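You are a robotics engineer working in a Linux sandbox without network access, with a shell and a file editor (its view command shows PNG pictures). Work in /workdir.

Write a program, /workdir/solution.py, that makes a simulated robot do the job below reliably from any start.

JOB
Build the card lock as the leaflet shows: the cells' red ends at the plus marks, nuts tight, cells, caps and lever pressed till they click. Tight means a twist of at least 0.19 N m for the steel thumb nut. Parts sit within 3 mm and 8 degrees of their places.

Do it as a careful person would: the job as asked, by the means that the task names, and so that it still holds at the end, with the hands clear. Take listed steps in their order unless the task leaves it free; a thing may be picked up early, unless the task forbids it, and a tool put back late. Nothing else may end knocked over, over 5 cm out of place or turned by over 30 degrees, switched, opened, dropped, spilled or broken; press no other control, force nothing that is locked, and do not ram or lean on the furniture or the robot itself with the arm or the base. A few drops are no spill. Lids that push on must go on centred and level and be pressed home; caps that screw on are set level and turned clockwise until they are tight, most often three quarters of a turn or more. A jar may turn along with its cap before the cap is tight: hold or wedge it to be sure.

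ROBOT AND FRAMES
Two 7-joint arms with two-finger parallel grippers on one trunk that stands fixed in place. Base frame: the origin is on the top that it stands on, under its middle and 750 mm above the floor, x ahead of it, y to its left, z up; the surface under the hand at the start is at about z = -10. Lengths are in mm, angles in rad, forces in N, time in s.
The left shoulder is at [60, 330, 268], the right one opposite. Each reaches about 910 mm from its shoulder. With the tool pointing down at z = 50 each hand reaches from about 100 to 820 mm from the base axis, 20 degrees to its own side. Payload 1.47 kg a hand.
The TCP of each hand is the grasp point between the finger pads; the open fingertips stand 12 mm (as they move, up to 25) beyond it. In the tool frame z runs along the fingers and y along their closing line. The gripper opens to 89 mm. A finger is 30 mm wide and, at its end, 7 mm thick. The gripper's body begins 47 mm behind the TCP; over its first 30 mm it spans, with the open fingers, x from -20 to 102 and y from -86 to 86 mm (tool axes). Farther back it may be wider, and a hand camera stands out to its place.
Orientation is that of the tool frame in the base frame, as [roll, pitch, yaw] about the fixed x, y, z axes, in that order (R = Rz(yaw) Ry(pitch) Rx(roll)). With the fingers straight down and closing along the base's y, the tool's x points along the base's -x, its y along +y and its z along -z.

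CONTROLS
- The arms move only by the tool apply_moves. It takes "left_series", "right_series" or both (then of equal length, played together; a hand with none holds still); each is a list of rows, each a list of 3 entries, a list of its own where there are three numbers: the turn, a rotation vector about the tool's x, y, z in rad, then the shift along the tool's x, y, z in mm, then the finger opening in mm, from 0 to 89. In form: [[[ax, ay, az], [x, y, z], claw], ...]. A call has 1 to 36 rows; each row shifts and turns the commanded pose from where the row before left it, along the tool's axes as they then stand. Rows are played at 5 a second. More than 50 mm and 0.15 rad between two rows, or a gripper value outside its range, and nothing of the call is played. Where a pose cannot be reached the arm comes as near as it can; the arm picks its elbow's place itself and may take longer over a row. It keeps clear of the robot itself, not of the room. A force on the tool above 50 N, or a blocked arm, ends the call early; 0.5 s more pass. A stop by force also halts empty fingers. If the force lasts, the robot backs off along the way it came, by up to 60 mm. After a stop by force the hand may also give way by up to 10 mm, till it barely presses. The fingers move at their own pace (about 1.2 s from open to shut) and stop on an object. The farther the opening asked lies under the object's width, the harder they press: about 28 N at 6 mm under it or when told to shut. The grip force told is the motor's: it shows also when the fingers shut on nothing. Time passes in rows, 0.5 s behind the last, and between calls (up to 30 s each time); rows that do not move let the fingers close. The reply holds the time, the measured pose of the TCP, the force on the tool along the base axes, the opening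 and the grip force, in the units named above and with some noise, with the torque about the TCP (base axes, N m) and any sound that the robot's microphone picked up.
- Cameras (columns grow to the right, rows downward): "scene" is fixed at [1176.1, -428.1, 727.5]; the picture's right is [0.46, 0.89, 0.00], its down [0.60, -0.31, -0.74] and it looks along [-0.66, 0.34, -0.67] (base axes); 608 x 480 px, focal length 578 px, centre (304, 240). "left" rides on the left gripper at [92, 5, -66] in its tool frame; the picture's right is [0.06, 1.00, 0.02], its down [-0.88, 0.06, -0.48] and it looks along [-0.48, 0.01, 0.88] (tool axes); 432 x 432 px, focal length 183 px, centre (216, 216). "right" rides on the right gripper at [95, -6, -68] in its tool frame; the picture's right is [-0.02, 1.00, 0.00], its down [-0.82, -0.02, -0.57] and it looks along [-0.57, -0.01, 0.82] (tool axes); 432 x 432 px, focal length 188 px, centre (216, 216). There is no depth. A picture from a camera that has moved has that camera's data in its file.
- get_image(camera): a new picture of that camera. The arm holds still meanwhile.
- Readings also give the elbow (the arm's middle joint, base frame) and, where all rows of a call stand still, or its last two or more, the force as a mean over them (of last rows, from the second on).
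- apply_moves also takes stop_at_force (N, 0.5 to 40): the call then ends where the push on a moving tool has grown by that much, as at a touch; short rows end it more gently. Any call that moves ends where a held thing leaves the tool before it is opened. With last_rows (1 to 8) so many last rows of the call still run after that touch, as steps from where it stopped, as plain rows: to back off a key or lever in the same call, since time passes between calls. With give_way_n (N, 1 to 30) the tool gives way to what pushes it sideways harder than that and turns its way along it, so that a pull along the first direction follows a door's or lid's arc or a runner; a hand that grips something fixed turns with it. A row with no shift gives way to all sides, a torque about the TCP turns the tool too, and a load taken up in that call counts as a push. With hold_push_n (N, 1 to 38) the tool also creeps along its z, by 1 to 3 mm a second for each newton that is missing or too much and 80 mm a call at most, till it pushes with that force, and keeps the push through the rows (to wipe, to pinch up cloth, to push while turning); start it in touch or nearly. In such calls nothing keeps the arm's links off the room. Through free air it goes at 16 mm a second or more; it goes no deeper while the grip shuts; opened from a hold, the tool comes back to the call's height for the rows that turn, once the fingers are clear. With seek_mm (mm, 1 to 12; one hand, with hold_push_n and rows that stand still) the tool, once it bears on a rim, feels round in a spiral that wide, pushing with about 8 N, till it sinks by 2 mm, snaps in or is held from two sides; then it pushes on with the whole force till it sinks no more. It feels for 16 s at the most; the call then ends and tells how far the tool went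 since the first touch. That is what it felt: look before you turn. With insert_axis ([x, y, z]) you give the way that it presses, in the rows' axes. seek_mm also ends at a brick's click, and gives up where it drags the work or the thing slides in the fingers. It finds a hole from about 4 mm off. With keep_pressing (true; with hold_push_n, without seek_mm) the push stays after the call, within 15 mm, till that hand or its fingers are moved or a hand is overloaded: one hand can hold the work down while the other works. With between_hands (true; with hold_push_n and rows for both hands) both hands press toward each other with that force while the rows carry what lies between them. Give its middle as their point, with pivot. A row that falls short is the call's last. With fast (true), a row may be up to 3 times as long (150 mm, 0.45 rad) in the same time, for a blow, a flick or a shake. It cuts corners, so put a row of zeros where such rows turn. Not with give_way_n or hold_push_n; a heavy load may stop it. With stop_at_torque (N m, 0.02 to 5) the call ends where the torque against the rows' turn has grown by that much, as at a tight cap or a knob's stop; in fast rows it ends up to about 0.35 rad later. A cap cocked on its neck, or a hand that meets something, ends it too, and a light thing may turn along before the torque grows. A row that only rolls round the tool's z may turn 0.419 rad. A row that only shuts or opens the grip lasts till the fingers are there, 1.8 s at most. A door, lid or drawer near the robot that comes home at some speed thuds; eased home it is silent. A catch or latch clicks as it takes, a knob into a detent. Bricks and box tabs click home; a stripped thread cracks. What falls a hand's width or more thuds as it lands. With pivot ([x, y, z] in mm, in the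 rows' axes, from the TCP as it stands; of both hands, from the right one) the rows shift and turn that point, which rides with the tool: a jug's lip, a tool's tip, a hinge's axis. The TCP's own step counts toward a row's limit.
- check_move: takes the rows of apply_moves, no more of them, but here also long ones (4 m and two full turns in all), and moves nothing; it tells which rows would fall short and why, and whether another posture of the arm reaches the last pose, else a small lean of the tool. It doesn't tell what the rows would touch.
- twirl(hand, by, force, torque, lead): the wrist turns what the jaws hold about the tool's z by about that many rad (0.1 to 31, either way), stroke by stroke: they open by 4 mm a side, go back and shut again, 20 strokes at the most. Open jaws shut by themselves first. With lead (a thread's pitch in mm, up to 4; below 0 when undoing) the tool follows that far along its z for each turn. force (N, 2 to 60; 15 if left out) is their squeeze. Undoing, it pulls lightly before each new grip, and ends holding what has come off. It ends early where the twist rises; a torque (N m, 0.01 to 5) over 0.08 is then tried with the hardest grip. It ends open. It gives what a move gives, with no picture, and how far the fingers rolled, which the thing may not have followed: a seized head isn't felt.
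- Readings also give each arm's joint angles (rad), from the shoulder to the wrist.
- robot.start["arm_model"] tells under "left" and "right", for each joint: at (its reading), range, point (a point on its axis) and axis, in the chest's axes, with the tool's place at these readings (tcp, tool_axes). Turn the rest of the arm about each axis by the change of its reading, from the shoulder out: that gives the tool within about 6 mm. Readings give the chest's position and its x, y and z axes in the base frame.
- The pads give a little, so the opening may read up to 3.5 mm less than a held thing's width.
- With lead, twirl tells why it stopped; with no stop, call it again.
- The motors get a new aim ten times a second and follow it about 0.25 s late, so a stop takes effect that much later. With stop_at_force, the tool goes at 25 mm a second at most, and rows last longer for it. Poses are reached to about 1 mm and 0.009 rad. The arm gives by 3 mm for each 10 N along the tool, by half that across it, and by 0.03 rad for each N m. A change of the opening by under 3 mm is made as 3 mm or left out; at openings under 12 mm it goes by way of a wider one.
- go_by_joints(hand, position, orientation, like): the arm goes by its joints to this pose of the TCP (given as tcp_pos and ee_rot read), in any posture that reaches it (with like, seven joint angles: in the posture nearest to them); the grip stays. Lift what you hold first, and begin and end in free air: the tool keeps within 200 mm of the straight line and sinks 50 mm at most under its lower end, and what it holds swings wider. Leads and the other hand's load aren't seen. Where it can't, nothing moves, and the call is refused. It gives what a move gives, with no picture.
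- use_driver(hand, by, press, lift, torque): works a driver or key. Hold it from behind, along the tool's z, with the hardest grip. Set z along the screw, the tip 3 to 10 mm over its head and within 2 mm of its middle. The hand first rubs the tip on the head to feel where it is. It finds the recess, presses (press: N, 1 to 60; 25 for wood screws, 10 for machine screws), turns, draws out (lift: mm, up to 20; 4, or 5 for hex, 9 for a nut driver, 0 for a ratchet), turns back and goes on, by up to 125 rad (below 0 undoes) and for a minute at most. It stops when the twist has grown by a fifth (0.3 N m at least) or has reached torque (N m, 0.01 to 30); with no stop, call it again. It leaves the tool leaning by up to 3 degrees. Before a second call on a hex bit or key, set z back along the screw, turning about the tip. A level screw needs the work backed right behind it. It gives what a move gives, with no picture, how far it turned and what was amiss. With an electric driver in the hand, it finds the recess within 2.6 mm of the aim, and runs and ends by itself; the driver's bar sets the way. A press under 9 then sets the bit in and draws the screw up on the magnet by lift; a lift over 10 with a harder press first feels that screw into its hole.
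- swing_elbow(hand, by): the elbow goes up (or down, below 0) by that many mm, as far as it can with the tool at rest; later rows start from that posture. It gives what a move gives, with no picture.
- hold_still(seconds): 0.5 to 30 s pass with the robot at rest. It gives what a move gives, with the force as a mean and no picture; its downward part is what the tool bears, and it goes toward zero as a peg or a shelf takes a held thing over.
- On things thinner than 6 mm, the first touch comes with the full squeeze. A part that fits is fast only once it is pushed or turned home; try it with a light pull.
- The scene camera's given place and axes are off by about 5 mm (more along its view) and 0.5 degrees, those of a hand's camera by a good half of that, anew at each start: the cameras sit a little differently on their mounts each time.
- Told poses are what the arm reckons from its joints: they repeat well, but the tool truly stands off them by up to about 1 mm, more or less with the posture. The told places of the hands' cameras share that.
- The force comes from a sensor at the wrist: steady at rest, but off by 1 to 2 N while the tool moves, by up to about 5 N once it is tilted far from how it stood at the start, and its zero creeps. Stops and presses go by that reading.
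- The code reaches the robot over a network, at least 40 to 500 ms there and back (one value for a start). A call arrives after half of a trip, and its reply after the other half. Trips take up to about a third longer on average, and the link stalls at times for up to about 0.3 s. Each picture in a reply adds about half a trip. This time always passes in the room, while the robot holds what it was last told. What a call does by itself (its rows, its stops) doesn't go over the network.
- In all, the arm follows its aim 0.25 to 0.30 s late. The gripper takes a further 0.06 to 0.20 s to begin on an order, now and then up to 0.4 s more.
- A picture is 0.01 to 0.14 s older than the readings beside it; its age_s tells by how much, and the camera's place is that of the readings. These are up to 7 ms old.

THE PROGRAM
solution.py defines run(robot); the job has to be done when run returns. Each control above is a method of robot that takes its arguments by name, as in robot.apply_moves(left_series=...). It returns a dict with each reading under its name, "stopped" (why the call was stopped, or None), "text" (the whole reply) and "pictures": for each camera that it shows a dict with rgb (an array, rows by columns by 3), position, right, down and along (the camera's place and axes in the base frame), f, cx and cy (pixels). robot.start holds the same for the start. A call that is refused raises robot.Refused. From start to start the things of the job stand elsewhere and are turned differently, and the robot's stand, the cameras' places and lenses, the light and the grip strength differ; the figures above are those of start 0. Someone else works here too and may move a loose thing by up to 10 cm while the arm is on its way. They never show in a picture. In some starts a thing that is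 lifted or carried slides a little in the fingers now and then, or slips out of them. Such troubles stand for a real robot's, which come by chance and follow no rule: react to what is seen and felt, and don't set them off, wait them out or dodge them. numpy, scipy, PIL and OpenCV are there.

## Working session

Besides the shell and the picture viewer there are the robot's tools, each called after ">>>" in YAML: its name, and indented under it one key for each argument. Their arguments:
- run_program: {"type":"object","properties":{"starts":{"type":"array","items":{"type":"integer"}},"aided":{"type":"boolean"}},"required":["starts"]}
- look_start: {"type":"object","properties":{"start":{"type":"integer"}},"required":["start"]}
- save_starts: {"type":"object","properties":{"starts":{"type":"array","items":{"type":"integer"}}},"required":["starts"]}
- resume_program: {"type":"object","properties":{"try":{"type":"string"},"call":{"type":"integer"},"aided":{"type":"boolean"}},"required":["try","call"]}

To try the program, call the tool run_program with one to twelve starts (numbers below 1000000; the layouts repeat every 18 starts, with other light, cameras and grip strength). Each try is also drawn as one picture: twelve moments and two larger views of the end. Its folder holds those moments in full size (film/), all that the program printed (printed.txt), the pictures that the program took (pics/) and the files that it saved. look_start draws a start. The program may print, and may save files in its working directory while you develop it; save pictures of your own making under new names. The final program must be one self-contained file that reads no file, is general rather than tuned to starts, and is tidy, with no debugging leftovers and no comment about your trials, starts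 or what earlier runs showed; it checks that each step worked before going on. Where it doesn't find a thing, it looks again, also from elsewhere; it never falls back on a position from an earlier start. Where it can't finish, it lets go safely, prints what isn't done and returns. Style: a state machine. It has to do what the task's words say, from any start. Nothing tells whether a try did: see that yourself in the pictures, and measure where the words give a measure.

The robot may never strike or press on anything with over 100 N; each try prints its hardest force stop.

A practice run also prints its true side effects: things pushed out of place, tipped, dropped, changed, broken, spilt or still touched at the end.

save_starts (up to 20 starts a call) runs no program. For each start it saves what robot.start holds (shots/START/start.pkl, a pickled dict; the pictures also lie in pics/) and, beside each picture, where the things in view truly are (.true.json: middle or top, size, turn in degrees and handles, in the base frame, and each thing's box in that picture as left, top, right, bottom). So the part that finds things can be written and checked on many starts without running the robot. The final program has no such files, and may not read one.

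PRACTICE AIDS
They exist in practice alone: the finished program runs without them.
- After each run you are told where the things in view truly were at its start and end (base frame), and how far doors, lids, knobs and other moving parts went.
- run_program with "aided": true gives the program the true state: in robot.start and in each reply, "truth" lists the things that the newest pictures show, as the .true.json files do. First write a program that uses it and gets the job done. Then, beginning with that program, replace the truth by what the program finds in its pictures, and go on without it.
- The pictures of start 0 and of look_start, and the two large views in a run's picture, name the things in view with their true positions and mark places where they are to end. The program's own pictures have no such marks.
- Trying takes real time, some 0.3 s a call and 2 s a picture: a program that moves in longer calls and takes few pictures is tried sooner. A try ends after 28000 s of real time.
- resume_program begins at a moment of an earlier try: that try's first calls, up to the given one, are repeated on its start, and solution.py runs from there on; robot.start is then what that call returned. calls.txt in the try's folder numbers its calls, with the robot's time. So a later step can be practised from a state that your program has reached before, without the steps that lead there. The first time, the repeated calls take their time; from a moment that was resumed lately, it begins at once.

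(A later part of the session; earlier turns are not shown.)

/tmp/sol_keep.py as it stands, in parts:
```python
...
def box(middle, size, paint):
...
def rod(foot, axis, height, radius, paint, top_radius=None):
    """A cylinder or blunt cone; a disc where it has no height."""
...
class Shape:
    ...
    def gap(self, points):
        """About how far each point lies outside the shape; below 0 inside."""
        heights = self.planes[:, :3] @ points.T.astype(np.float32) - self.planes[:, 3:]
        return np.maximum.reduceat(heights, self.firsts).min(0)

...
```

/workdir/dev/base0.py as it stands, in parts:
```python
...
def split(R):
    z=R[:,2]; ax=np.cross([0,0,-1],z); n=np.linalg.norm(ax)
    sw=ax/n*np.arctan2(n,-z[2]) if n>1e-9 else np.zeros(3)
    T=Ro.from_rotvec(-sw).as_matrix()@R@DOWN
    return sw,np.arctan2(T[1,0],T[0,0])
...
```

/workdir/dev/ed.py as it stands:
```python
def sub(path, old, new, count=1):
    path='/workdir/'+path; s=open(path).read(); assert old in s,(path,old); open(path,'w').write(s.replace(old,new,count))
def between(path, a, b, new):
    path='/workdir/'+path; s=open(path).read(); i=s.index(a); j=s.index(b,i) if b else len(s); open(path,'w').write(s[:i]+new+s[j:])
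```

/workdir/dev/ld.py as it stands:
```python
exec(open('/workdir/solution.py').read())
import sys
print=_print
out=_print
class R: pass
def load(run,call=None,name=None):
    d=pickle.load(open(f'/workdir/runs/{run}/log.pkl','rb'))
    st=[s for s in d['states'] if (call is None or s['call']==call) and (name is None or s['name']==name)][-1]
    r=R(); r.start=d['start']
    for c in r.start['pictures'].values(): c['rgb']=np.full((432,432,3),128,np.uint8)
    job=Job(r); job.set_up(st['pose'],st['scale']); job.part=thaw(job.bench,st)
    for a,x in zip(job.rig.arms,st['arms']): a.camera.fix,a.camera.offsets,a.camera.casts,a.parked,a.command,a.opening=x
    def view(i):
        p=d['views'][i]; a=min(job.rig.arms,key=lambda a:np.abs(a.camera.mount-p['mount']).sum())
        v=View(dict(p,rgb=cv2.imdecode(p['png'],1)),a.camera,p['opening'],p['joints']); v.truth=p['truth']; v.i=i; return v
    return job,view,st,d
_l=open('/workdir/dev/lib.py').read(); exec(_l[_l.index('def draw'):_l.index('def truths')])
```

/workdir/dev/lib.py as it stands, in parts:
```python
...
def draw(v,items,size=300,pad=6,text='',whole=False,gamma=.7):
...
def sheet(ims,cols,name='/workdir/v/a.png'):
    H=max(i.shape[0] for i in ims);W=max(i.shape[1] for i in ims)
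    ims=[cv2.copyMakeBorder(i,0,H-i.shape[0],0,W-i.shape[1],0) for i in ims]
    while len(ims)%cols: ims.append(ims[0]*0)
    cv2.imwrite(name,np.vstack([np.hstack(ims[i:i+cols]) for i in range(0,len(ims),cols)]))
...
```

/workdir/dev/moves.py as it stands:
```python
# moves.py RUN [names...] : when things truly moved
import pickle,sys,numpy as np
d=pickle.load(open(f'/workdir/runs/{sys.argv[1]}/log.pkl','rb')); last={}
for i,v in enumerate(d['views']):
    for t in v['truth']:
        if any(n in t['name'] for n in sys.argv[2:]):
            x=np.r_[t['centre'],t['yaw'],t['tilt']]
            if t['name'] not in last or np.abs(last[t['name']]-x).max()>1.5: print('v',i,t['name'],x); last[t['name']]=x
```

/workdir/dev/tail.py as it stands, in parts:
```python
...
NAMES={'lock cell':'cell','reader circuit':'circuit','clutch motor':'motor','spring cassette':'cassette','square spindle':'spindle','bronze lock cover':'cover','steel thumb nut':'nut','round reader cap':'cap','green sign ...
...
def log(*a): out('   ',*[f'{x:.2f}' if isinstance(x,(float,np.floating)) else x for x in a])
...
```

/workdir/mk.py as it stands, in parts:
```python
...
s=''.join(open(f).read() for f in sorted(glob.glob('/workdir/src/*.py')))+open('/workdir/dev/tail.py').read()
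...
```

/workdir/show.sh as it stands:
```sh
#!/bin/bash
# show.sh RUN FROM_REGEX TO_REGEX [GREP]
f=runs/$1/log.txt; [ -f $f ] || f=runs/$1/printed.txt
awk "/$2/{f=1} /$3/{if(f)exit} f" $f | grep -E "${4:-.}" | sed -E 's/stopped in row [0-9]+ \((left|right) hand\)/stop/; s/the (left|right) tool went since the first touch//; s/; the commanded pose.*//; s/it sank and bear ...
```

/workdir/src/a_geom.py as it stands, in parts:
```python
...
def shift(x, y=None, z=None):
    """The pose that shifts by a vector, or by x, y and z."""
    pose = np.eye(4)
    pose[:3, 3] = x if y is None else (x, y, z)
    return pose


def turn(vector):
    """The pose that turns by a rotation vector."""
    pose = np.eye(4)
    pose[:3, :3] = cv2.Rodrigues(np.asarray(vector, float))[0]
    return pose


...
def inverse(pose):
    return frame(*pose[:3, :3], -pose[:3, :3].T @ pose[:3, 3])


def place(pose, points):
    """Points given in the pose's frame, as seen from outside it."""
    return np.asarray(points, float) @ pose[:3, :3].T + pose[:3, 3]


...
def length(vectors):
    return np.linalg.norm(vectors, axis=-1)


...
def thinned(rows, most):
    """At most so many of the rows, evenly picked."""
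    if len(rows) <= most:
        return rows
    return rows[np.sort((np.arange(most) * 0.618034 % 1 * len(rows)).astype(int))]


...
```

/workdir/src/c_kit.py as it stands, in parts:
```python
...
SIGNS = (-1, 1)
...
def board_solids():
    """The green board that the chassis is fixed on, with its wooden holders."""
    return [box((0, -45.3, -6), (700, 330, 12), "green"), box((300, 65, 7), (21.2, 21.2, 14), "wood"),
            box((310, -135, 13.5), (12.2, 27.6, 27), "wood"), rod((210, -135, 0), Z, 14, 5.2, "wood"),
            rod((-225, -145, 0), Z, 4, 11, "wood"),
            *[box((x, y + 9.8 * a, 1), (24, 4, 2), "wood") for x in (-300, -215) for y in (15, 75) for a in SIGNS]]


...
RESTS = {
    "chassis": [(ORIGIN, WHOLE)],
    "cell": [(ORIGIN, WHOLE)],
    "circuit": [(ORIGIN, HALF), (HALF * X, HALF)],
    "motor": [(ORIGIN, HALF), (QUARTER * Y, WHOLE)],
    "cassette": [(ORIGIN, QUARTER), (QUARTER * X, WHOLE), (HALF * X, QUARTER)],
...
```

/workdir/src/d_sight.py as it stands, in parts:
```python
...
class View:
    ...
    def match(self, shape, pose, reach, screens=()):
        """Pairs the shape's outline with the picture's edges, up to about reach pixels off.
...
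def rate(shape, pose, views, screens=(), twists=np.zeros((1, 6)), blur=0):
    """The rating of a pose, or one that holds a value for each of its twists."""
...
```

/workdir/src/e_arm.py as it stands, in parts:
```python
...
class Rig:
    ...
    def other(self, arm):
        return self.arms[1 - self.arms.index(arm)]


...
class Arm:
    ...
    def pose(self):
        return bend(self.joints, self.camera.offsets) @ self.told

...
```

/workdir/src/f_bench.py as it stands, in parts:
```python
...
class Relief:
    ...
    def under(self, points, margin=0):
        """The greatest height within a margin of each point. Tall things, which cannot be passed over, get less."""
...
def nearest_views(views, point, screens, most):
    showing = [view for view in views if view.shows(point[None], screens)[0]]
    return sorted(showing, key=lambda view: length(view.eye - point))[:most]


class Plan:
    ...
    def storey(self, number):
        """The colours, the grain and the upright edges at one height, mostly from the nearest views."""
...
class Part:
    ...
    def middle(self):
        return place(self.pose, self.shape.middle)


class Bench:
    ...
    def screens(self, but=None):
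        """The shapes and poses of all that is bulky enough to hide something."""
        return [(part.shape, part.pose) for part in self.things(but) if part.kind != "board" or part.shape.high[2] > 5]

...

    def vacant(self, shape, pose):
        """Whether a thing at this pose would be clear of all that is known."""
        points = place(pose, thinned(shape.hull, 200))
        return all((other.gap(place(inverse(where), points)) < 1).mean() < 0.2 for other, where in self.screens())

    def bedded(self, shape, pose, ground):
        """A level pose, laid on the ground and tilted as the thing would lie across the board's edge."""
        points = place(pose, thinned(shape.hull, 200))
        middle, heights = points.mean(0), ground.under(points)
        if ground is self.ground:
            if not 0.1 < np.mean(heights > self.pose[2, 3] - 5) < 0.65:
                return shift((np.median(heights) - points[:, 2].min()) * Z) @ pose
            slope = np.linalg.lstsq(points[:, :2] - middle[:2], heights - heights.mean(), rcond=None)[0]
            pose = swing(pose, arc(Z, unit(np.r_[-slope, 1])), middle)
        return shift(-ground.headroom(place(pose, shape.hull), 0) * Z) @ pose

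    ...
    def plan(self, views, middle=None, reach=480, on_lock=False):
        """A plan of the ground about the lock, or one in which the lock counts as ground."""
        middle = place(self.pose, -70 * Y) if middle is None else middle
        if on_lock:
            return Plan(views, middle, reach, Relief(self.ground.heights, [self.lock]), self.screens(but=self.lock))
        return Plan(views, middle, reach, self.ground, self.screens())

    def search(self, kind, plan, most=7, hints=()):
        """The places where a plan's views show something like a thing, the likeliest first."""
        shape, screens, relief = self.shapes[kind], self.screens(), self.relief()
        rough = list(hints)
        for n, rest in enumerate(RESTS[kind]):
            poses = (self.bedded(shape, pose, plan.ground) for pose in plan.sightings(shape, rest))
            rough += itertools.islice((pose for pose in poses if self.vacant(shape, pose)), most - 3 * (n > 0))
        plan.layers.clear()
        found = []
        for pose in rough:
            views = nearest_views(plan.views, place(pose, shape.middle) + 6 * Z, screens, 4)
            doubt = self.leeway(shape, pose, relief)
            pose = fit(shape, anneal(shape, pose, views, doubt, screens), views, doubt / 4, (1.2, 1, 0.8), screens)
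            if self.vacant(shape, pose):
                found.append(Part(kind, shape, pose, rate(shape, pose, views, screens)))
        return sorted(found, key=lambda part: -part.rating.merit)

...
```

```bash
cd /workdir && ./show.sh 024_start3 'locate nut' 'XXXX' | grep -v -E '^ *(track|piece|course|SHORT|twirl|MISS)|found (cap|lens|lever)' | cut -c1-170 | sed -n '22,100p'
```

```text
[685 t1249 cpu140 v122] locate nut
 close 20 nut [319.3 335.6 5.2] z [-0.01 -0.02 1.] <m0.44 e0.43 p0.98 s0.98> err [-0.7 -0.4 -0.8] tilt 0 yaw 91.0
[704 t1276 cpu141 v125] judge nut
[704 t1276 cpu141 v125] choose_grasp nut
 grasp True right 0.63 tilt 0.02/0.00 [0. 0. 2.54] 25 18 8
[713 t1291 cpu141 v125] pick nut
 pregrasp [0.06 0.04 0.] <m0.39 e0.38 p0.96 s0.99>
 left -0.07 width -0.26 27.6 [0.2 -1.2 -1.6]
 hold v126 [0.61 0.61] [0.3 0.1 0.3] [0. -0.2 0.] [0.2 0.1 0.4] [0.1 -0. -0.] err [0.1 -0.1 0.9]
[719 t1300 cpu141 v127] carry nut
 TRUE-SLIDE 721 apply_moves [-1. -1.1 20.7] -> [-16.2 -1.5 52.1] 20.40
 TRUE-SLIDE 722 swing_elbow [-16.2 -1.5 52.1] -> [1.9 -12.7 65.9] 0.00
 TRUE-SLIDE 723 apply_moves [1.9 -12.7 65.9] -> [6.2 -14.5 65.] 0.00
Setback: the right hand did not arrive: stop: the held thing left the tool
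[723 t1303 cpu141 v127] recover nut
[725 t1306 cpu141 v127] survey nut
[791 t1386 cpu144 v143] take_stock nut
 found nut [259.3 182.3 7.] z [0.13 0.17 0.98] <m0.31 e0.42 p0.35 s1.01> err [-49.7 -158.7 -3.] tilt 90 yaw -132.0
[791 t1386 cpu175 v143] locate nut
 close 20 nut [304.4 344.5 10.3] z [0.75 -0.66 -0.01] <m0.29 e0.27 p0.90 s1.29> err [-4.6 3.5 0.3] tilt 90 yaw -132.0
 close 130 nut [306.4 342.4 7.9] z [-0.39 0.57 0.73] <m0.19 e0.18 p0.88 s1.05> err [-2.6 1.4 -2.1] tilt 90 yaw -132.0
 close 80 nut [306.4 342.3 7.8] z [-0.38 0.56 0.73] <m0.20 e0.19 p0.89 s1.05> err [-2.6 1.3 -2.2] tilt 90 yaw -132.0
Setback: the nut is not where it was seen.
[805 t1429 cpu178 v146] recover nut
[806 t1433 cpu178 v146] survey nut
[914 t1529 cpu182 v176] take_stock nut
 found nut [258.8 183.5 6.6] z [0.14 0.13 0.98] <m0.29 e0.39 p0.35 s1.03> err [-50.2 -157.5 -3.4] tilt 90 yaw -132.0
[914 t1529 cpu222 v176] locate nut
 close 20 nut [257.8 184.8 7.4] z [0.16 -0.1 0.98] <m0.32 e0.44 p0.32 s0.98> err [-51.2 -156.2 -2.6] tilt 90 yaw -132.0
[933 t1584 cpu224 v179] judge nut
[933 t1584 cpu224 v179] choose_grasp nut
 grasp True right 3.65 tilt 0.04/0.16 [-5.17 0. 10.74] 25 6 8
[943 t1604 cpu228 v179] pick nut
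 pregrasp [0.29 -0.35 0.04] <m0.24 e0.42 p0.11 s1.02>
 left -0.73 width -3.86 28.3 [0.8 -2.3 -1.]
 TRUE-MOVE 948 apply_moves spindle [416. -120. 66. 0.] -> [413. -122. 66. 0.]
 TRUE-MOVE 948 apply_moves motor [413. -84. 52. 0.] -> [410. -86. 52. 0.]
 TRUE-MOVE 948 apply_moves cover [411. -25. 53. 0.] -> [407. -27. 53. 0.]
 TRUE-MOVE 948 apply_moves lever [237. -268. 19. 90.] -> [236. -272. 19. 90.]
 TRUE-MOVE 948 apply_moves card lock board [367. -26. 17. 0.] -> [364. -29. 17. 0.]
 TRUE-MOVE 948 apply_moves chassis [410. -24. 47. 0.] -> [406. -26. 47. 0.]
Setback: the right hand did not arrive: stop: the held thing left the tool
[948 t1612 cpu228 v180] recover nut
[950 t1615 cpu228 v180] survey nut
 TRUE-MOVE 955 get_image circuit [411. -43. 53. 0.] -> [407. -45. 53. 0.]
[1035 t1701 cpu231 v203] take_stock nut
 found nut [254.9 177.7 8.2] z [-0.05 0.3 0.95] <m0.31 e0.41 p0.35 s1.01> err [-54.1 -163.3 -1.8] tilt 90 yaw -132.0
[1035 t1701 cpu268 v203] locate nut
 close 20 nut [232.3 198.8 19.7] z [-0.44 -0.52 0.73] <m-0.18 e0.03 p0.01 s1.10> err [-76.7 -142.2 9.7] tilt 90 yaw -132.0
 close 130 nut [183.7 165.2 10.9] z [-0.19 -0.02 0.98] <m0.12 e0.12 p0.74 s1.03> err [-125.3 -175.8 0.9] tilt 90 yaw -132.0
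 close 80 nut [184.4 129.5 11.8] z [0.06 -0.17 0.98] <m0.11 e0.11 p0.82 s0.96> err [-213.6 30.5 -62.2] tilt 0 yaw 97.0
[1046 t1754 cpu270 v206] locate nut
 close 20 nut [253.5 179.7 6.4] z [0.15 0.26 0.95] <m0.30 e0.42 p0.34 s0.98> err [-55.5 -161.3 -3.6] tilt 90 yaw -132.0
[1058 t1779 cpu271 v209] judge nut
[1058 t1779 cpu271 v209] choose_grasp nut
Setback: there is no grasp on the nut.
[1058 t1779 cpu303 v209] recover nut
[1059 t1811 cpu303 v209] survey nut
[1145 t1906 cpu306 v232] take_stock nut
 found nut [253. 179.9 7.5] z [0.18 0.13 0.98] <m0.32 e0.43 p0.35 s0.96> err [-56. -161.1 -2.5] tilt 90 yaw -132.0
[1145 t1906 cpu346 v232] locate nut
 close 20 nut [252.7 180.9 6.4] z [0.15 -0.09 0.98] <m0.32 e0.43 p0.33 s0.98> err [-56.3 -160.1 -3.6] tilt 90 yaw -132.0
[1165 t1965 cpu347 v235] judge nut
[1165 t1965 cpu347 v235] choose_grasp nut
Setback: there is no grasp on the nut.
[1165 t1965 cpu382 v235] recover nut
[1166 t1997 cpu383 v235] survey nut
 TRUE-MOVE 1168 apply_moves cap [163. 277. 5. 0.] -> [134. 226. 5. 0.]
[1279 t2098 cpu387 v266] take_stock nut
 found nut [255.4 180.7 5.6] z [0.17 -0.06 0.98] <m0.29 e0.40 p0.35 s1.02> err [-53.6 -160.3 -4.4] tilt 90 yaw -132.0
[1279 t2098 cpu431 v266] locate nut
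 close 20 nut [253.5 180.8 6.] z [0.28 0. 0.96] <m0.29 e0.41 p0.32 s0.98> err [-55.5 -160.2 -4.] tilt 90 yaw -132.0
[1297 t2150 cpu432 v269] judge nut
[1297 t2150 cpu432 v269] choose_grasp nut
Setback: there is no grasp on the nut.
Not done: nut, cap, lens, lever.
END left 4 t 2186.3
```

```bash
cd /workdir && ./show.sh 024_start13 'locate nut' 'XXXX' | grep -v -E '^ *(track|piece|course|SHORT|twirl|MISS)|found (cap|lens|lever)|\] (recover|survey|take_stock|judge|choose)' | cut -c1-170 | sed -n '15,80p'
```

```text
[610 t948 cpu149 v125] tighten nut
[661 t1186 cpu149 v125] inspect nut
 seat0 nut [395.7 108.3 72.4] z [-0.01 0.03 1.] <m0.40 e0.41 p0.95 s0.89> err [-0.3 -0.7 -0.6] tilt 0 yaw 142.0
 SEAT nut [-0.14 0.14 -0.42] 1.88 <m0.40 e0.41 p0.95 s0.89> True
[668 t1192 cpu150 v127] locate nut
 close 20 nut [265.1 191.6 8.8] z [0.05 -0.13 0.99] <m0.32 e0.43 p0.35 s0.98> err [-93.9 -132.4 -1.2] tilt 90 yaw 39.0
 close 130 nut [264.3 192.4 7.1] z [0.13 -0.28 0.95] <m0.33 e0.44 p0.33 s0.98> err [-94.7 -131.6 -2.9] tilt 90 yaw 39.0
 close 80 nut [265.1 191.6 8.7] z [0.04 -0.13 0.99] <m0.32 e0.43 p0.35 s0.98> err [-93.9 -132.4 -1.3] tilt 90 yaw 39.0
Setback: the nut is not where it was seen.
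 found nut [265. 188.9 8.1] z [-0.04 0.29 0.96] <m0.33 e0.41 p0.41 s1.01> err [-94. -135.1 -1.9] tilt 90 yaw 39.0
[760 t1290 cpu191 v152] locate nut
 close 20 nut [265. 191.2 8.6] z [0.12 0.05 0.99] <m0.33 e0.43 p0.36 s0.99> err [-94. -132.8 -1.4] tilt 90 yaw 39.0
 grasp True right 2.10 tilt 0.03/0.16 [4.7 0. 12.01] 24 18 8
[785 t1364 cpu194 v155] pick nut
 pregrasp [-0.32 -0.04 -0.02] <m0.18 e0.31 p0.26 s1.00>
 left -0.86 width -23.95 21.6 [0.5 -1. 2.1]
Setback: the fingers missed the nut.
 found nut [263.7 189.2 9.6] z [0.08 0.12 0.99] <m0.32 e0.42 p0.38 s0.95> err [-95.3 -134.8 -0.4] tilt 90 yaw 39.0
[892 t1481 cpu235 v184] locate nut
 close 20 nut [264.8 191.1 8.4] z [0.14 -0.03 0.99] <m0.32 e0.42 p0.37 s0.99> err [-94.2 -132.9 -1.6] tilt 90 yaw 39.0
 grasp True right 2.48 tilt 0.03/0.16 [-8.65 0. 12.64] 24 18 8
[912 t1554 cpu238 v187] pick nut
 pregrasp [-0.29 0.02 0.03] <m0.19 e0.33 p0.21 s0.99>
 left -0.33 width -23.95 23.1 [0.1 -2.6 3.9]
Setback: the fingers missed the nut.
 found nut [263.2 190.9 7.4] z [0.17 0.11 0.98] <m0.33 e0.42 p0.38 s1.01> err [-95.8 -133.1 -2.6] tilt 90 yaw 39.0
[1014 t1665 cpu281 v214] locate nut
 close 20 nut [411.1 -138.1 79.9] z [-0.94 -0.34 0.11] <m-0.05 e0.08 p0.26 s1.30> err [15.1 -247.1 6.9] tilt 0 yaw 143.0
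 close 130 nut [353.9 -146.4 17.4] z [0. 0. -1.] <m0.15 e0.15 p0.74 s1.15> err [-42.1 -255.4 -55.6] tilt 0 yaw 143.0
 close 80 nut [354.6 -151.4 20.1] z [-0.22 -0.97 -0.05] <m0.16 e0.21 p0.52 s1.04> err [-41.4 -260.4 -52.9] tilt 0 yaw 143.0
[1030 t1715 cpu284 v217] locate nut
 close 20 nut [264.7 189.4 7.1] z [0.2 0.15 0.97] <m0.30 e0.42 p0.34 s0.98> err [-94.3 -134.6 -2.9] tilt 90 yaw 39.0
 grasp False right 4.03 tilt 0.01/0.25 [-4.71 -0.3 11.98] 24 6 8
[1056 t1770 cpu297 v220] pick nut
 pregrasp [0.15 -0.12 0.01] <m0.22 e0.36 p0.21 s0.99>
 left -0.65 width -3.65 27.9 [2.3 -0.7 0.6]
 TRUE-MOVE 1061 apply_moves cassette [411. -105. 48. 0.] -> [408. -107. 48. 0.]
 TRUE-MOVE 1061 apply_moves motor [409. -71. 51. 0.] -> [406. -73. 51. 0.]
 TRUE-MOVE 1061 apply_moves circuit [406. -31. 52. 0.] -> [403. -33. 52. 0.]
 TRUE-MOVE 1061 apply_moves cover [404. -11. 52. 0.] -> [401. -13. 52. 0.]
 TRUE-MOVE 1061 apply_moves lens [283. 149. 17. 0.] -> [278. 146. 17. 0.]
 TRUE-MOVE 1061 apply_moves lever [288. -269. 20. 90.] -> [288. -272. 20. 90.]
 TRUE-MOVE 1061 apply_moves card lock board [366. -13. 17. 0.] -> [363. -15. 17. 0.]
 TRUE-MOVE 1061 apply_moves chassis [404. -12. 46. 0.] -> [401. -14. 46. 0.]
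Setback: the right hand did not arrive: stop: the held thing left the tool
 found nut [258. 187.5 9.8] z [0.07 0.05 1.] <m0.32 e0.43 p0.34 s1.00> err [-133. 80.5 -63.2] tilt 0 yaw 143.0
[1136 t1845 cpu336 v241] locate nut
 close 20 nut [269.1 149. 11.6] z [0.52 -0.12 -0.84] <m-0.03 e0.08 p0.34 s1.07> err [-121.9 42. -61.4] tilt 0 yaw 143.0
 close 130 nut [386.1 192.5 17.9] z [-0.01 0. 1.] <m0.07 e0.11 p0.55 s1.08> err [-4.9 85.5 -55.1] tilt 0 yaw 143.0
 close 80 nut [326.2 122.1 16.2] z [-0.01 0.01 1.] <m0.09 e0.10 p0.66 s0.97> err [-64.8 15.1 -56.8] tilt 0 yaw 143.0
[1146 t1896 cpu338 v244] locate nut
 close 20 nut [259.5 187.1 8.2] z [0.22 0.09 0.97] <m0.32 e0.42 p0.36 s0.98> err [-131.5 80.1 -64.8] tilt 0 yaw 143.0
 grasp True right 3.66 tilt 0.07/0.31 [0.46 0. 11.17] 24 6 8
[1166 t1939 cpu342 v247] pick nut
 pregrasp [-0.03 -0.2 0.01] <m0.26 e0.41 p0.23 s0.98>
 left -0.49 width -5.15 28.1 [-0.3 1.1 1.6]
Setback: the fingers missed the nut.
 found nut [259.5 187.3 8.2] z [0.1 0.14 0.98] <m0.30 e0.38 p0.41 s1.02> err [-131.5 80.3 -64.8] tilt 0 yaw 143.0
[1273 t2060 cpu384 v276] locate nut
 close 20 nut [259.3 186.9 7.6] z [0.23 0.08 0.97] <m0.33 e0.44 p0.35 s0.98> err [-131.7 79.9 -65.4] tilt 0 yaw 143.0
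Setback: there is no grasp on the nut.
Not done: nut, cap, lens, lever.
END left 4 t 2148.5
```

```bash
cd /workdir && export OMP_NUM_THREADS=1; sed -n '/def draw/,/def truths/p' dev/lib.py; cat > /tmp/a.py <<'E'
exec(open('/workdir/dev/ld.py').read())
ims=[]
job,view,st,d=load('024_start3',805,'recover')
b=job.bench; sh=b.shapes['nut']
for i in (143,144,145): ims.append(draw(view(i),[(sh,shift(309,341,3))],260,False,str(i)))
for i in (176,177,178):
    v=view(i); ims.append(draw(v,[(b.fixtures[3].shape,b.fixtures[3].pose)],260,False,str(i)))
job,view,st,d=load('024_start13',760,'locate')
b=job.bench; sh=b.shapes['nut']
vs=[view(i) for i in list(range(2,26))+list(range(130,152))]
for v in nearest_views(vs,np.array([359,324,10.]),(),6): ims.append(draw(v,[(sh,shift(359,324,3))],260,False,f'{v.i} {length(v.eye-(359,324,10)):.0f}'))
print([t for t in vs[0].truth if 'nut' in t['name']],b.pose)
sheet(ims,6)
E
python /tmp/a.py
```

```text
def draw(v,items,size=300,pad=6,text='',whole=False,gamma=.7):
    uvs=[v.outline(s,T)[1] for s,T in items]
    uv=uvs[0] if uvs else []
    if whole or not len(uv): lo=np.zeros(2);hi=lo+432
    else: lo=uv.min(0)-pad;hi=uv.max(0)+pad
    m=(lo+hi)/2; k=size/(hi-lo).max(); lo=m-size/2/k
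    im=cv2.warpAffine(v.layer('image')[...,::-1],np.array([[k,0,-k*lo[0]],[0,k,-k*lo[1]]]),(size,size),flags=cv2.INTER_CUBIC); im=(255*np.clip(im/255.,0,1)**gamma).astype(np.uint8)
    for n,uv in enumerate(uvs):
        for u in (uv-lo)*k: cv2.circle(im,tuple((u*16).astype(int)),10 if k>2 else 2,[(255,0,255),(0,255,255),(255,255,0)][n%3],-1,cv2.LINE_AA,4)
    cv2.putText(im,text,(2,12),0,.4,(0,0,0),3);cv2.putText(im,text,(2,12),0,.4,(255,255,255),1)
    return im
def sheet(ims,cols,name='/workdir/v/a.png'):
    H=max(i.shape[0] for i in ims);W=max(i.shape[1] for i in ims)
    ims=[cv2.copyMakeBorder(i,0,H-i.shape[0],0,W-i.shape[1],0) for i in ims]
    while len(ims)%cols: ims.append(ims[0]*0)
    cv2.imwrite(name,np.vstack([np.hstack(ims[i:i+cols]) for i in range(0,len(ims),cols)]))
def truths(views):
[{'name': 'steel thumb nut', 'centre': [359.0, 324.0, 10.0], 'size': [24.0, 24.0, 14.0], 'yaw': 39.0, 'tilt': 90, 'foot_top_z': [-6.0, 26.0]}, {'name': 'steel thumb nut', 'centre': [363.0, 203.0, 17.0], 'size': [24.0, 24.0, 14.0], 'yaw': 29.0, 'tilt': 0, 'foot_top_z': [10.0, 24.0]}] [[  0.04   1.     0.   407.53]
 [ -1.     0.04  -0.   -12.09]
 [ -0.    -0.     1.    10.19]
 [  0.     0.     0.     1.  ]]
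```

View /workdir/v/a.png

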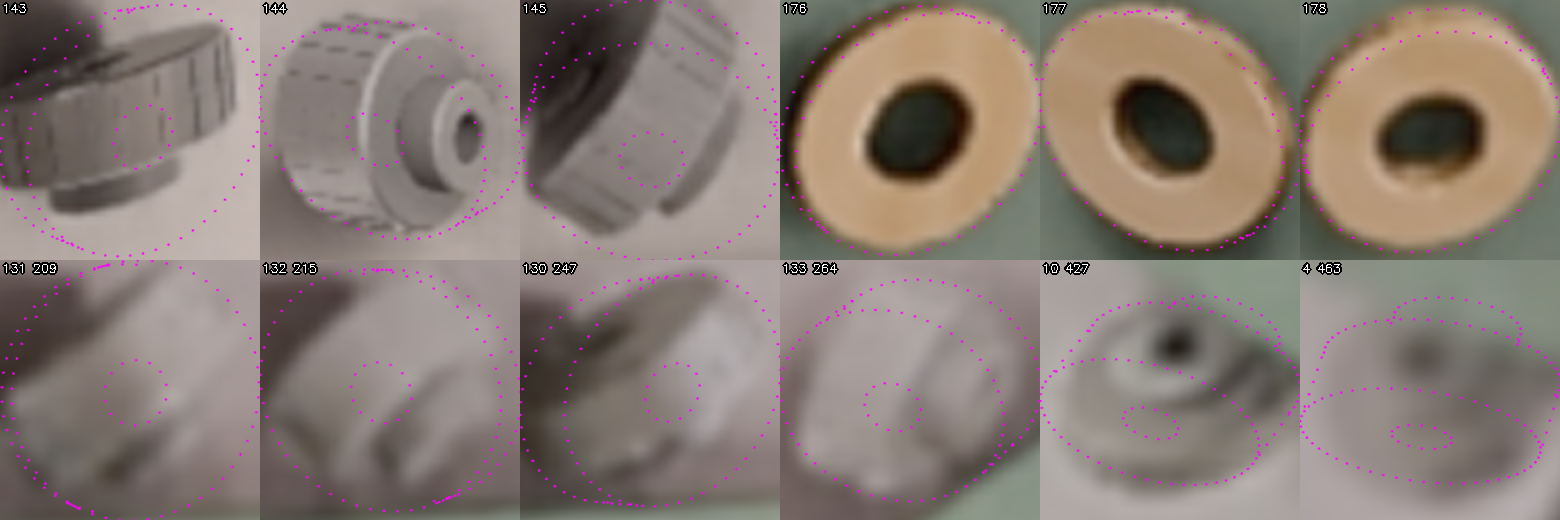

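```bash
cd /workdir && ls runs/024_start3; grep -E "^ *(116[5-9]) " runs/024_start3/calls.txt | cut -c1-200; ./show.sh 024_start4 'locate spindle' 'XXXX' | grep -v -E '^ *(track|piece|course|SHORT|twirl|MISS)|found (cap|lens|lever|nut|cover)|\] (recover|survey|take_stock|judge|choose)' | cut -c1-170 | head -40; grep "found spindle" runs/024_start4/log.txt; python dev/moves.py 024_start4 spindle
```

```text
calls.txt
film
film.png
log.pkl
log.txt
pics
printed.txt
solution.py
1165 1965.5 s get_image
1166 1996.9 s apply_moves
1167 1997.1 s check_move
1168 1999.9 s apply_moves
1169 2000.0 s get_image
[441 t724 cpu126 v90] locate spindle
Setback: no spindle is seen.
[538 t825 cpu173 v114] locate spindle
 close 20 spindle [363.8 105.3 47.9] z [-0.01 -1. 0.04] <m0.24 e0.25 p0.94 s0.78> err [-51.2 317.3 14.9] tilt 0 yaw -101.0
 close 130 spindle [363.8 105.3 47.9] z [-0.01 -1. 0.04] <m0.24 e0.25 p0.94 s0.78> err [-51.2 317.3 14.9] tilt 0 yaw -101.0
 close 80 spindle [374.6 184. 75.7] z [0.23 -0.2 0.95] <m0.25 e0.25 p0.96 s0.88> err [-40.4 396. 42.7] tilt 0 yaw -101.0
[555 t877 cpu175 v117] locate spindle
 close 20 spindle [413.5 213.4 35.] z [-0.19 0.19 0.96] <m0.01 e0.11 p0.37 s0.85> err [-1.5 425.4 2.] tilt 0 yaw -101.0
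 close 130 spindle [444.8 249.7 34.9] z [-0.04 -0.08 1.] <m0.03 e0.13 p0.34 s1.02> err [29.8 461.7 1.9] tilt 0 yaw -101.0
 close 80 spindle [365.2 158.8 49.5] z [0.06 -0.96 -0.26] <m0.23 e0.24 p0.85 s0.81> err [-49.8 370.8 16.5] tilt 0 yaw -101.0
[565 t887 cpu177 v120] locate spindle
 close 20 spindle [143.7 286.5 3.2] z [-0.08 -0.91 0.41] <m0.20 e0.19 p0.99 s1.01> err [-271.3 498.5 -29.8] tilt 0 yaw -101.0
 close 130 spindle [169.8 253.9 38.8] z [-0.01 -0.28 0.96] <m0.12 e0.12 p0.74 s1.01> err [-245.2 465.9 5.8] tilt 0 yaw -101.0
 close 80 spindle [169.8 253.9 38.8] z [-0.01 -0.28 0.96] <m0.12 e0.12 p0.74 s1.01> err [-245.2 465.9 5.8] tilt 0 yaw -101.0
Setback: the spindle is not where it was seen.
[678 t1021 cpu232 v147] locate spindle
 close 20 spindle [419.4 -203.5 35.7] z [-0.2 -0.33 0.92] <m0.13 e0.13 p0.70 s0.98> err [4.4 8.5 2.7] tilt 0 yaw -101.0
 close 130 spindle [406.6 -199.5 30.] z [0.23 -0.37 0.9] <m0.14 e0.14 p0.70 s0.97> err [-8.4 12.5 -3.] tilt 0 yaw -101.0
 close 80 spindle [419.4 -203.5 35.7] z [-0.2 -0.33 0.92] <m0.13 e0.13 p0.70 s0.98> err [4.4 8.5 2.7] tilt 0 yaw -101.0
[689 t1061 cpu235 v150] locate spindle
 close 20 spindle [375.2 139.1 76.7] z [0.3 0.25 0.92] <m0.20 e0.26 p0.47 s1.03> err [-39.8 351.1 43.7] tilt 0 yaw -101.0
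 close 130 spindle [320.4 183.4 16.4] z [-0.03 -1. -0.03] <m0.27 e0.28 p0.61 s1.27> err [-94.6 395.4 -16.6] tilt 0 yaw -101.0
 close 80 spindle [366.5 161.7 50.3] z [-0.08 -0.98 -0.16] <m0.30 e0.31 p0.92 s0.89> err [-48.5 373.7 17.3] tilt 0 yaw -101.0
[704 t1082 cpu237 v153] locate spindle
 close 130 spindle [411.7 106.3 36.3] z [0.07 -0.1 0.99] <m0.10 e0.21 p0.35 s0.87> err [-3.3 318.3 3.3] tilt 0 yaw -101.0
 close 80 spindle [364.5 106.1 48.6] z [-0.02 -1. -0.06] <m0.27 e0.30 p0.92 s0.75> err [-50.5 318.1 15.6] tilt 0 yaw -101.0
[715 t1093 cpu239 v156] locate spindle
 close 130 spindle [463.9 31.2 31.5] z [-0.47 -0.19 0.86] <m0.05 e0.05 p0.87 s0.56> err [48.9 243.2 -1.5] tilt 0 yaw -101.0
 close 80 spindle [365.3 170.2 72.4] z [-0.04 0.11 0.99] <m0.18 e0.19 p0.87 s0.76> err [-49.7 382.2 39.4] tilt 0 yaw -101.0
[725 t1104 cpu242 v159] locate spindle
 close 20 spindle [321.1 184.6 9.] z [-0.03 -1. -0.] <m0.26 e0.27 p0.64 s1.01> err [-93.9 396.6 -24.] tilt 0 yaw -101.0
 close 130 spindle [321.1 185.3 8.9] z [-0.03 -1. 0.] <m0.26 e0.27 p0.65 s1.01> err [-93.9 397.3 -24.1] tilt 0 yaw -101.0
 close 80 spindle [366.8 188.2 108.3] z [0.05 0.51 0.86] <m0.08 e0.09 p0.69 s0.88> err [-48.2 400.2 75.3] tilt 0 yaw -101.0
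Setback: the spindle is not where it was seen.
[835 t1226 cpu305 v191] locate spindle
 close 20 spindle [382.4 220.7 12.] z [0.97 -0.14 -0.19] <m0.16 e0.21 p0.65 s0.57> err [-32.6 432.7 -21.] tilt 0 yaw -101.0
 close 130 spindle [382.4 220.7 12.] z [0.97 -0.14 -0.19] <m0.16 e0.21 p0.65 s0.57> err [-32.6 432.7 -21.] tilt 0 yaw -101.0
 close 80 spindle [390.6 183.5 80.1] z [0.19 -0.05 0.98] <m0.16 e0.17 p0.67 s1.00> err [-24.4 395.5 47.1] tilt 0 yaw -101.0
[851 t1282 cpu307 v194] locate spindle
 close 20 spindle [174.6 246.4 33.] z [0.16 -0.34 0.93] <m0.12 e0.12 p0.73 s1.02> err [-240.4 458.4 0.] tilt 0 yaw -101.0
v 2 square spindle [ 415. -212.   33. -101.    0.]
```

```bash
cd /workdir && cat > dev/rstats.py <<'E'
import re,glob,sys,collections,numpy as np
D=collections.defaultdict(list)
for f in sum([glob.glob(f'/workdir/runs/{r}*/log.txt') for r in sys.argv[1:]],[]):
    for l in open(f):
        m=re.match(r'\s+(found|close \d+|seat\d) (\w+) .*<m(\S+) e(\S+) p(\S+) s(\S+)> err \[(.*?)\]',l)
        if m:
            e=np.linalg.norm(list(map(float,m[7].split()))); D[m[2],m[1][:4],e<4].append([float(m[i]) for i in (3,4,5,6)])
for k in sorted(D):
    a=np.array(D[k])
    if k[2]: print(k[:2],'T',len(a),'m',np.percentile(a[:,0],[0,10,50]).round(2),'p',np.percentile(a[:,2],[0,10,50]).round(2),'s',a[:,3].min())
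    else: print(k[:2],'F',len(a),'m max',np.sort(a[:,0])[-3:])
E
python dev/rstats.py 022 024
```

```text
('cap', 'clos') T 10 m [0.49 0.6  0.63] p [0.68 0.76 0.82] s 0.96
('cap', 'foun') T 29 m [0.36 0.47 0.54] p [0.62 0.75 0.79] s 0.56
('cap', 'seat') T 9 m [0.52 0.54 0.62] p [0.75 0.76 0.79] s 0.95
('cassette', 'clos') T 12 m [0.57 0.6  0.66] p [0.79 0.85 0.9 ] s 0.92
('cassette', 'foun') T 12 m [0.57 0.57 0.62] p [0.87 0.88 0.9 ] s 0.87
('cassette', 'seat') T 12 m [0.54 0.56 0.57] p [0.91 0.94 0.96] s 0.84
('cell', 'clos') F 4 m max [-0.02 -0.    0.  ]
('cell', 'clos') T 51 m [0.42 0.48 0.54] p [0.62 0.67 0.78] s 0.93
('cell', 'foun') T 49 m [0.39 0.44 0.49] p [0.61 0.68 0.78] s 0.8
('cell', 'seat') T 48 m [0.4  0.42 0.45] p [0.6  0.71 0.81] s 0.85
('circuit', 'clos') T 12 m [0.53 0.54 0.56] p [0.79 0.83 0.86] s 0.95
('circuit', 'foun') T 13 m [0.44 0.5  0.55] p [0.73 0.78 0.88] s 0.87
('circuit', 'seat') T 12 m [0.46 0.5  0.54] p [0.6  0.71 0.79] s 1.0
('cover', 'clos') T 11 m [0.58 0.6  0.66] p [0.82 0.83 0.88] s 0.77
('cover', 'foun') T 19 m [0.52 0.56 0.62] p [0.8  0.84 0.92] s 0.57
('cover', 'seat') T 11 m [0.49 0.53 0.55] p [0.66 0.82 0.87] s 0.56
('lens', 'clos') T 9 m [0.55 0.56 0.58] p [0.82 0.88 0.94] s 0.99
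('lens', 'foun') T 29 m [0.48 0.49 0.54] p [0.74 0.83 0.91] s 0.82
('lens', 'seat') T 9 m [0.51 0.52 0.56] p [0.53 0.7  0.8 ] s 0.96
('lever', 'clos') F 33 m max [0.34 0.35 0.44]
('lever', 'clos') T 23 m [0.38 0.44 0.49] p [0.69 0.71 0.89] s 0.85
('lever', 'foun') F 1 m max [0.33]
('lever', 'foun') T 37 m [0.37 0.44 0.49] p [0.71 0.82 0.89] s 0.69
('lever', 'seat') F 5 m max [0.2  0.23 0.27]
('lever', 'seat') T 5 m [0.37 0.39 0.42] p [0.71 0.76 0.87] s 0.7
('motor', 'clos') T 12 m [0.42 0.47 0.52] p [0.63 0.7  0.78] s 0.96
('motor', 'foun') T 13 m [0.41 0.46 0.51] p [0.63 0.69 0.75] s 0.85
('motor', 'seat') T 12 m [0.37 0.41 0.46] p [0.52 0.62 0.76] s 0.71
('nut', 'clos') F 22 m max [0.33 0.33 0.33]
('nut', 'clos') T 23 m [0.19 0.38 0.44] p [0.83 0.84 0.94] s 0.98
('nut', 'foun') F 11 m max [0.32 0.33 0.33]
('nut', 'foun') T 37 m [0.44 0.47 0.51] p [0.76 0.84 0.93] s 0.82
('nut', 'seat') T 20 m [0.37 0.39 0.42] p [0.82 0.87 0.92] s 0.89
('spindle', 'clos') F 69 m max [0.27 0.3  0.3 ]
('spindle', 'clos') T 12 m [0.39 0.4  0.45] p [0.46 0.47 0.62] s 0.91
('spindle', 'foun') T 13 m [0.34 0.38 0.42] p [0.35 0.41 0.64] s 0.89
('spindle', 'seat') T 11 m [0.17 0.24 0.28] p [0.1  0.21 0.45] s 0.68
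```

```bash
cd /workdir && export OMP_NUM_THREADS=1; cat > /tmp/a.py <<'E'
exec(open('/workdir/dev/ld.py').read())
ims=[]
job,view,st,d=load('024_start4',689,'locate')
b=job.bench; sh=b.shapes['spindle']; T=shift(415,-212,33)@turn(np.radians(-101)*Z)@shift(-sh.middle)
vs=[view(i) for i in range(2,26)]
print(b.pose,[t for t in vs[0].truth if 'board' in t['name'] or 'chassis' in t['name']],b.vacant(sh,T))
for v in nearest_views(vs,np.array([415,-212,33.]),(),3)+[view(i) for i in (147,148,149)]:
    ims.append(draw(v,[(sh,T),(b.fixtures[0].shape,b.fixtures[0].pose)],260,20,f'{v.i} {rate(sh,T,[v],b.screens())}'))
sheet(ims,6)
for r in (0,1,2,3,4,5,11,13):
    d=pickle.load(open(f'/workdir/runs/024_start{r}/log.pkl','rb')); t={t['name']:t for t in d['views'][3]['truth']}
    a,c=t['card lock board'],t['lock chassis']; print(r,place(inverse(shift(c['centre'])@turn(np.radians(c['yaw'])*Z)),a['centre'])/d['states'][-1]['scale'],a['yaw']-c['yaw'],a['size'],d['states'][-1]['scale'])
E
python /tmp/a.py
```

```text
[[ -0.03   1.     0.   362.67]
 [ -1.    -0.03  -0.    68.85]
 [ -0.    -0.     1.     9.54]
 [  0.     0.     0.     1.  ]] [{'name': 'lock chassis', 'centre': [363.0, 69.0, 45.0], 'size': [298.0, 84.0, 72.0], 'yaw': -92.0, 'tilt': 0, 'foot_top_z': [9.0, 80.0]}, {'name': 'card lock board', 'centre': [321.0, 70.0, 16.0], 'size': [651.0, 307.0, 36.0], 'yaw': -92.0, 'tilt': 0, 'foot_top_z': [-2.0, 34.0]}] False
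0 [  0.71 -45.   -30.62] 0.0 [686.0, 324.0, 38.0] 0.9798493004440828
1 [  1.   -44.22 -31.15] 0.0 [696.0, 328.0, 39.0] 0.9950273140384518
2 [ -0.31 -45.12 -30.74] 0.0 [683.0, 322.0, 38.0] 0.9760806654884964
3 [ -0.26 -45.03 -31.38] 0.0 [669.0, 316.0, 37.0] 0.9558949180146755
4 [  0.5  -45.15 -31.17] 0.0 [651.0, 307.0, 36.0] 0.9305059758253235
5 [ -0.29 -45.2  -31.2 ] 0.0 [651.0, 307.0, 36.0] 0.9294980909030898
11 [ -0.63 -44.95 -30.52] 0.0 [687.0, 324.0, 38.0] 0.9828785034859707
13 [  0.57 -45.3  -31.24] 0.0 [649.0, 306.0, 36.0] 0.9281696959487686
```

View /workdir/v/a.png

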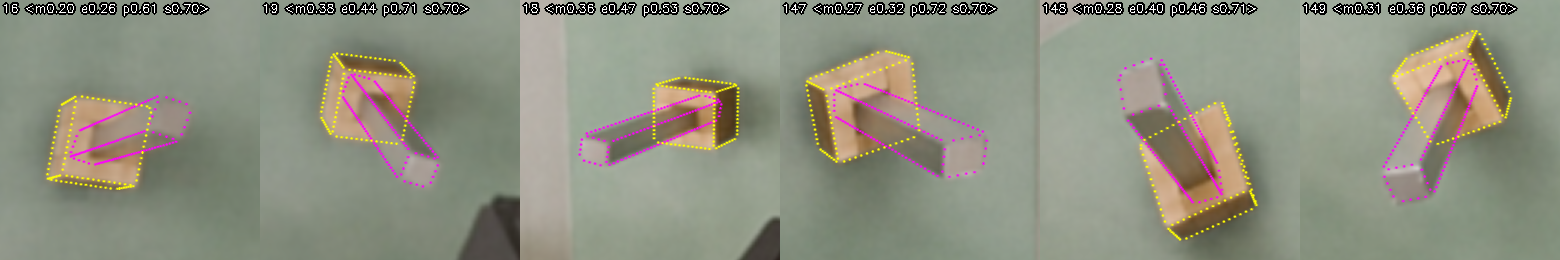

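```bash
cd /workdir && export OMP_NUM_THREADS=1; cat > /tmp/e.py <<'E'
exec(open('/workdir/dev/ed.py').read())
sub('src/c_kit.py','''    return [box((0, -45.3, -6), (700, 330, 12), "green"), box((300, 65, 7), (21.2, 21.2, 14), "wood"),
            box((310, -135, 13.5), (12.2, 27.6, 27), "wood"), rod((210, -135, 0), Z, 14, 5.2, "wood"),
            rod((-225, -145, 0), Z, 4, 11, "wood"),
''','''    return [box((0, -45.3, -6), (700, 330, 12), "green"), box((310, -135, 13.5), (12.2, 27.6, 27), "wood"),
            rod((210, -135, 0), Z, 14, 5.2, "wood"), rod((-225, -145, 0), Z, 4, 12, "wood"),
            *[box((300 + 8.2 * a, 65, 7), (4.8, 21.2, 14), "wood") for a in SIGNS],
            *[box((300, 65 + 8.2 * a, 7), (21.2, 4.8, 14), "wood") for a in SIGNS],
''')
between('src/f_bench.py','    def vacant(self','    def bedded(','''    def vacant(self, shape, pose):
        """Whether a thing at this pose would be clear of the ground and of all that is known."""
        points = place(pose, thinned(shape.hull, 200))
        return np.mean(points[:, 2] < self.ground.under(points) - 3) < 0.15 and all(
            (other.gap(place(inverse(where), points)) < 1).mean() < 0.2 for other, where in self.screens())

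''')
sub('src/f_bench.py','''        for n, rest in enumerate(RESTS[kind]):''','''        for rest in RESTS[kind]:''')
sub('src/f_bench.py','''most - 3 * (n > 0))''','''most)''')
E
cat dev/ed.py; python /tmp/e.py; grep -n "def bedded" src/f_bench.py; python mk.py; cat > /tmp/a.py <<'E'
exec(open('/workdir/dev/ld.py').read())
def show(found,v,n=3):
    for p in found[:n]:
        T=[t for t in v.truth if NAMES.get(t['name'])==p.kind]
        print('  ',p.kind,p.middle.round(),p.pose[:3,2],p.rating,'err',T and min(length(p.middle-t['centre']) for t in T).round(1))
for run,call,name,kind,vs,at in (('024_start3',805,'recover','nut',(143,144,145),(309,341,10)),('024_start4',689,'locate','spindle',(147,148,149),(419,-203,35)),('024_start2',902,'recover','lever',(152,153,154),(208,-352,19))):
    job,view,st,d=load(run,call,name); b=job.bench; vs=[view(i) for i in vs]
    t=time.time(); f=b.search(kind,b.plan(vs,np.array(at),b.shapes[kind].radius+20),4); print(run,time.time()-t); show(f,vs[0])
for run,call,kind in (('024_start13',760,'nut'),('024_start13',892,'nut'),('024_start3',791,'nut'),('024_start3',914,'nut'),('024_start4',538,'spindle')):
    job,view,st,d=load(run,call,'locate'); b=job.bench; s0=[s for s in d['states'] if s['name']=='survey' and s['call']<call][-1]
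    vs=[view(i) for i in range(s0['nview'],st['nview'])]; b.parts=[p for p in b.parts if p.kind!=kind]
    t=time.time(); f=b.search(kind,b.plan(vs),7); print(run,call,len(vs),time.time()-t); vs[0].truth=sum((v.truth for v in vs),[]); show(f,vs[0],5)
E
python /tmp/a.py
```

```text
def sub(path, old, new, count=1):
    path='/workdir/'+path; s=open(path).read(); assert old in s,(path,old); open(path,'w').write(s.replace(old,new,count))
def between(path, a, b, new):
    path='/workdir/'+path; s=open(path).read(); i=s.index(a); j=s.index(b,i) if b else len(s); open(path,'w').write(s[:i]+new+s[j:])
200:    def bedded(self, shape, pose, ground):
024_start3 1.38157057762146
   nut [308. 341.  10.] [-0.74  0.68  0.  ] <m0.41 e0.39 p0.97 s1.26> err 0.6
   nut [304. 344.  10.] [ 0.76 -0.65  0.  ] <m0.29 e0.27 p0.91 s1.29> err 5.7
   nut [306. 342.   8.] [ 0.67 -0.14  0.73] <m0.22 e0.22 p0.80 s1.04> err 4.5
024_start4 0.8877358436584473
   spindle [ 407. -199.   30.] [ 0.22 -0.38  0.9 ] <m0.14 e0.14 p0.71 s0.98> err 15.4
   spindle [ 426. -211.   35.] [-0.47 -0.08  0.88] <m0.11 e0.13 p0.63 s1.01> err 11.5
   spindle [ 464. -241.   34.] [ 0.13 -0.01  0.99] <m0.10 e0.10 p0.75 s0.96> err 56.6
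024_start2 2.973059892654419
   lever [ 208. -353.   18.] [-0.91  0.41 -0.05] <m0.34 e0.34 p0.94 s0.97> err 24.9
   lever [ 195. -348.   29.] [ 0.24  0.13 -0.96] <m0.25 e0.26 p0.66 s1.03> err 16.1
   lever [ 196. -322.   19.] [ 0.84 -0.44  0.31] <m0.23 e0.23 p0.76 s0.98> err 21.9
024_start13 760 22 12.293476819992065
   nut [340. 322.   4.] [-0.55 -0.01  0.83] <m0.18 e0.16 p0.94 s1.07> err 20.3
   nut [197. 291.  21.] [-0.96 -0.18  0.21] <m0.15 e0.14 p0.87 s1.24> err 165.7
   nut [420. 186.  19.] [-0.84 -0.16  0.52] <m0.14 e0.17 p0.58 s1.27> err 97.1
   nut [ 216. -330.    9.] [ 0.36  0.08 -0.93] <m0.14 e0.13 p0.83 s1.48> err 479.2
   nut [470. 189.  18.] [-0.95 -0.08 -0.3 ] <m0.13 e0.18 p0.53 s1.46> err 122.3
024_start13 892 28 12.342081069946289
   nut [337. 321.   5.] [-0.31  0.12  0.94] <m0.24 e0.23 p0.91 s1.03> err 22.7
   nut [199. 288.  20.] [-0.95 -0.2   0.24] <m0.18 e0.17 p0.82 s1.41> err 164.4
   nut [265. 194.  14.] [-0.   -0.88  0.47] <m0.14 e0.24 p0.36 s1.22> err 160.7
   nut [194. 294.  16.] [-0.31  0.1   0.95] <m0.14 e0.13 p0.85 s0.97> err 167.8
   nut [475. 188.  19.] [-0.94 -0.11  0.33] <m0.11 e0.14 p0.61 s0.94> err 124.0
024_start3 791 16 9.532464265823364
   nut [309. 341.  11.] [-0.73  0.68 -0.  ] <m0.39 e0.37 p0.90 s1.34> err 0.5
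   nut [306. 343.   9.] [ 0.46 -0.5   0.73] <m0.25 e0.24 p0.95 s1.03> err 3.9
   nut [307. 342.   9.] [-0.43  0.52  0.74] <m0.23 e0.22 p0.85 s1.09> err 2.7
   nut [190. 288.  18.] [-0.86 -0.22  0.45] <m0.19 e0.18 p0.92 s1.26> err 130.8
   nut [283. 341.  10.] [ 0.03 -1.   -0.03] <m0.18 e0.17 p0.82 s1.23> err 25.5
024_start3 914 30 13.099109411239624
   nut [307. 343.   8.] [ 0.18 -0.66  0.73] <m0.22 e0.21 p0.89 s0.99> err 3.0
   nut [ 218. -355.    9.] [-0.91 -0.05  0.42] <m0.19 e0.18 p0.81 s1.09> err 495.9
   nut [ 215. -355.   16.] [-0.85  0.05 -0.52] <m0.18 e0.16 p0.87 s1.42> err 496.0
   nut [306. 341.   8.] [-0.4   0.55  0.73] <m0.17 e0.16 p0.81 s1.18> err 3.2
   nut [ 212. -353.   11.] [ 0.47 -0.14 -0.87] <m0.17 e0.16 p0.81 s1.45> err 496.2
024_start4 538 24 13.003373861312866
   spindle [372. 224.  15.] [ 1.   -0.05 -0.06] <m0.17 e0.22 p0.52 s1.02> err 438.6
   spindle [310. -44.  13.] [-0.16 -0.99  0.01] <m0.12 e0.17 p0.56 s0.72> err 198.8
   spindle [ 167. -250.   29.] [-0.35 -0.15  0.93] <m0.11 e0.11 p0.89 s0.92> err 250.9
   spindle [171.  98.  33.] [ 0.22 -0.12  0.97] <m0.11 e0.10 p0.98 s1.01> err 394.7
   spindle [ 199. -253.   30.] [0.26 0.13 0.96] <m0.07 e0.07 p0.89 s1.01> err 219.6
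```

```bash
cd /workdir && export OMP_NUM_THREADS=1; cat > /tmp/a.py <<'E'
exec(open('/workdir/dev/ld.py').read())
ims=[]
job,view,st,d=load('024_start2',981,'judge'); b=job.bench; p=job.part; b.parts.remove(p)
for i in (152,153,154):
    v=view(i); ims.append(draw(v,[(p.shape,p.pose)],380,20,f'{v.i} {rate(p.shape,p.pose,[v],b.screens())}'))
job,view,st,d=load('024_start13',892,'locate'); b=job.bench; s0=[s for s in d['states'] if s['name']=='survey' and s['call']<892][-1]
vs=[view(i) for i in range(s0['nview'],st['nview'])]
pl=b.plan(vs,np.array([359,324,0]),95)
ims.append(cv2.resize(np.clip(np.float32(pl.storey(2)[...,2::-1])*1.3,0,255).astype(np.uint8),(380,380)))
sheet(ims,4)
E
python /tmp/a.py
```

```text
(no output)
```

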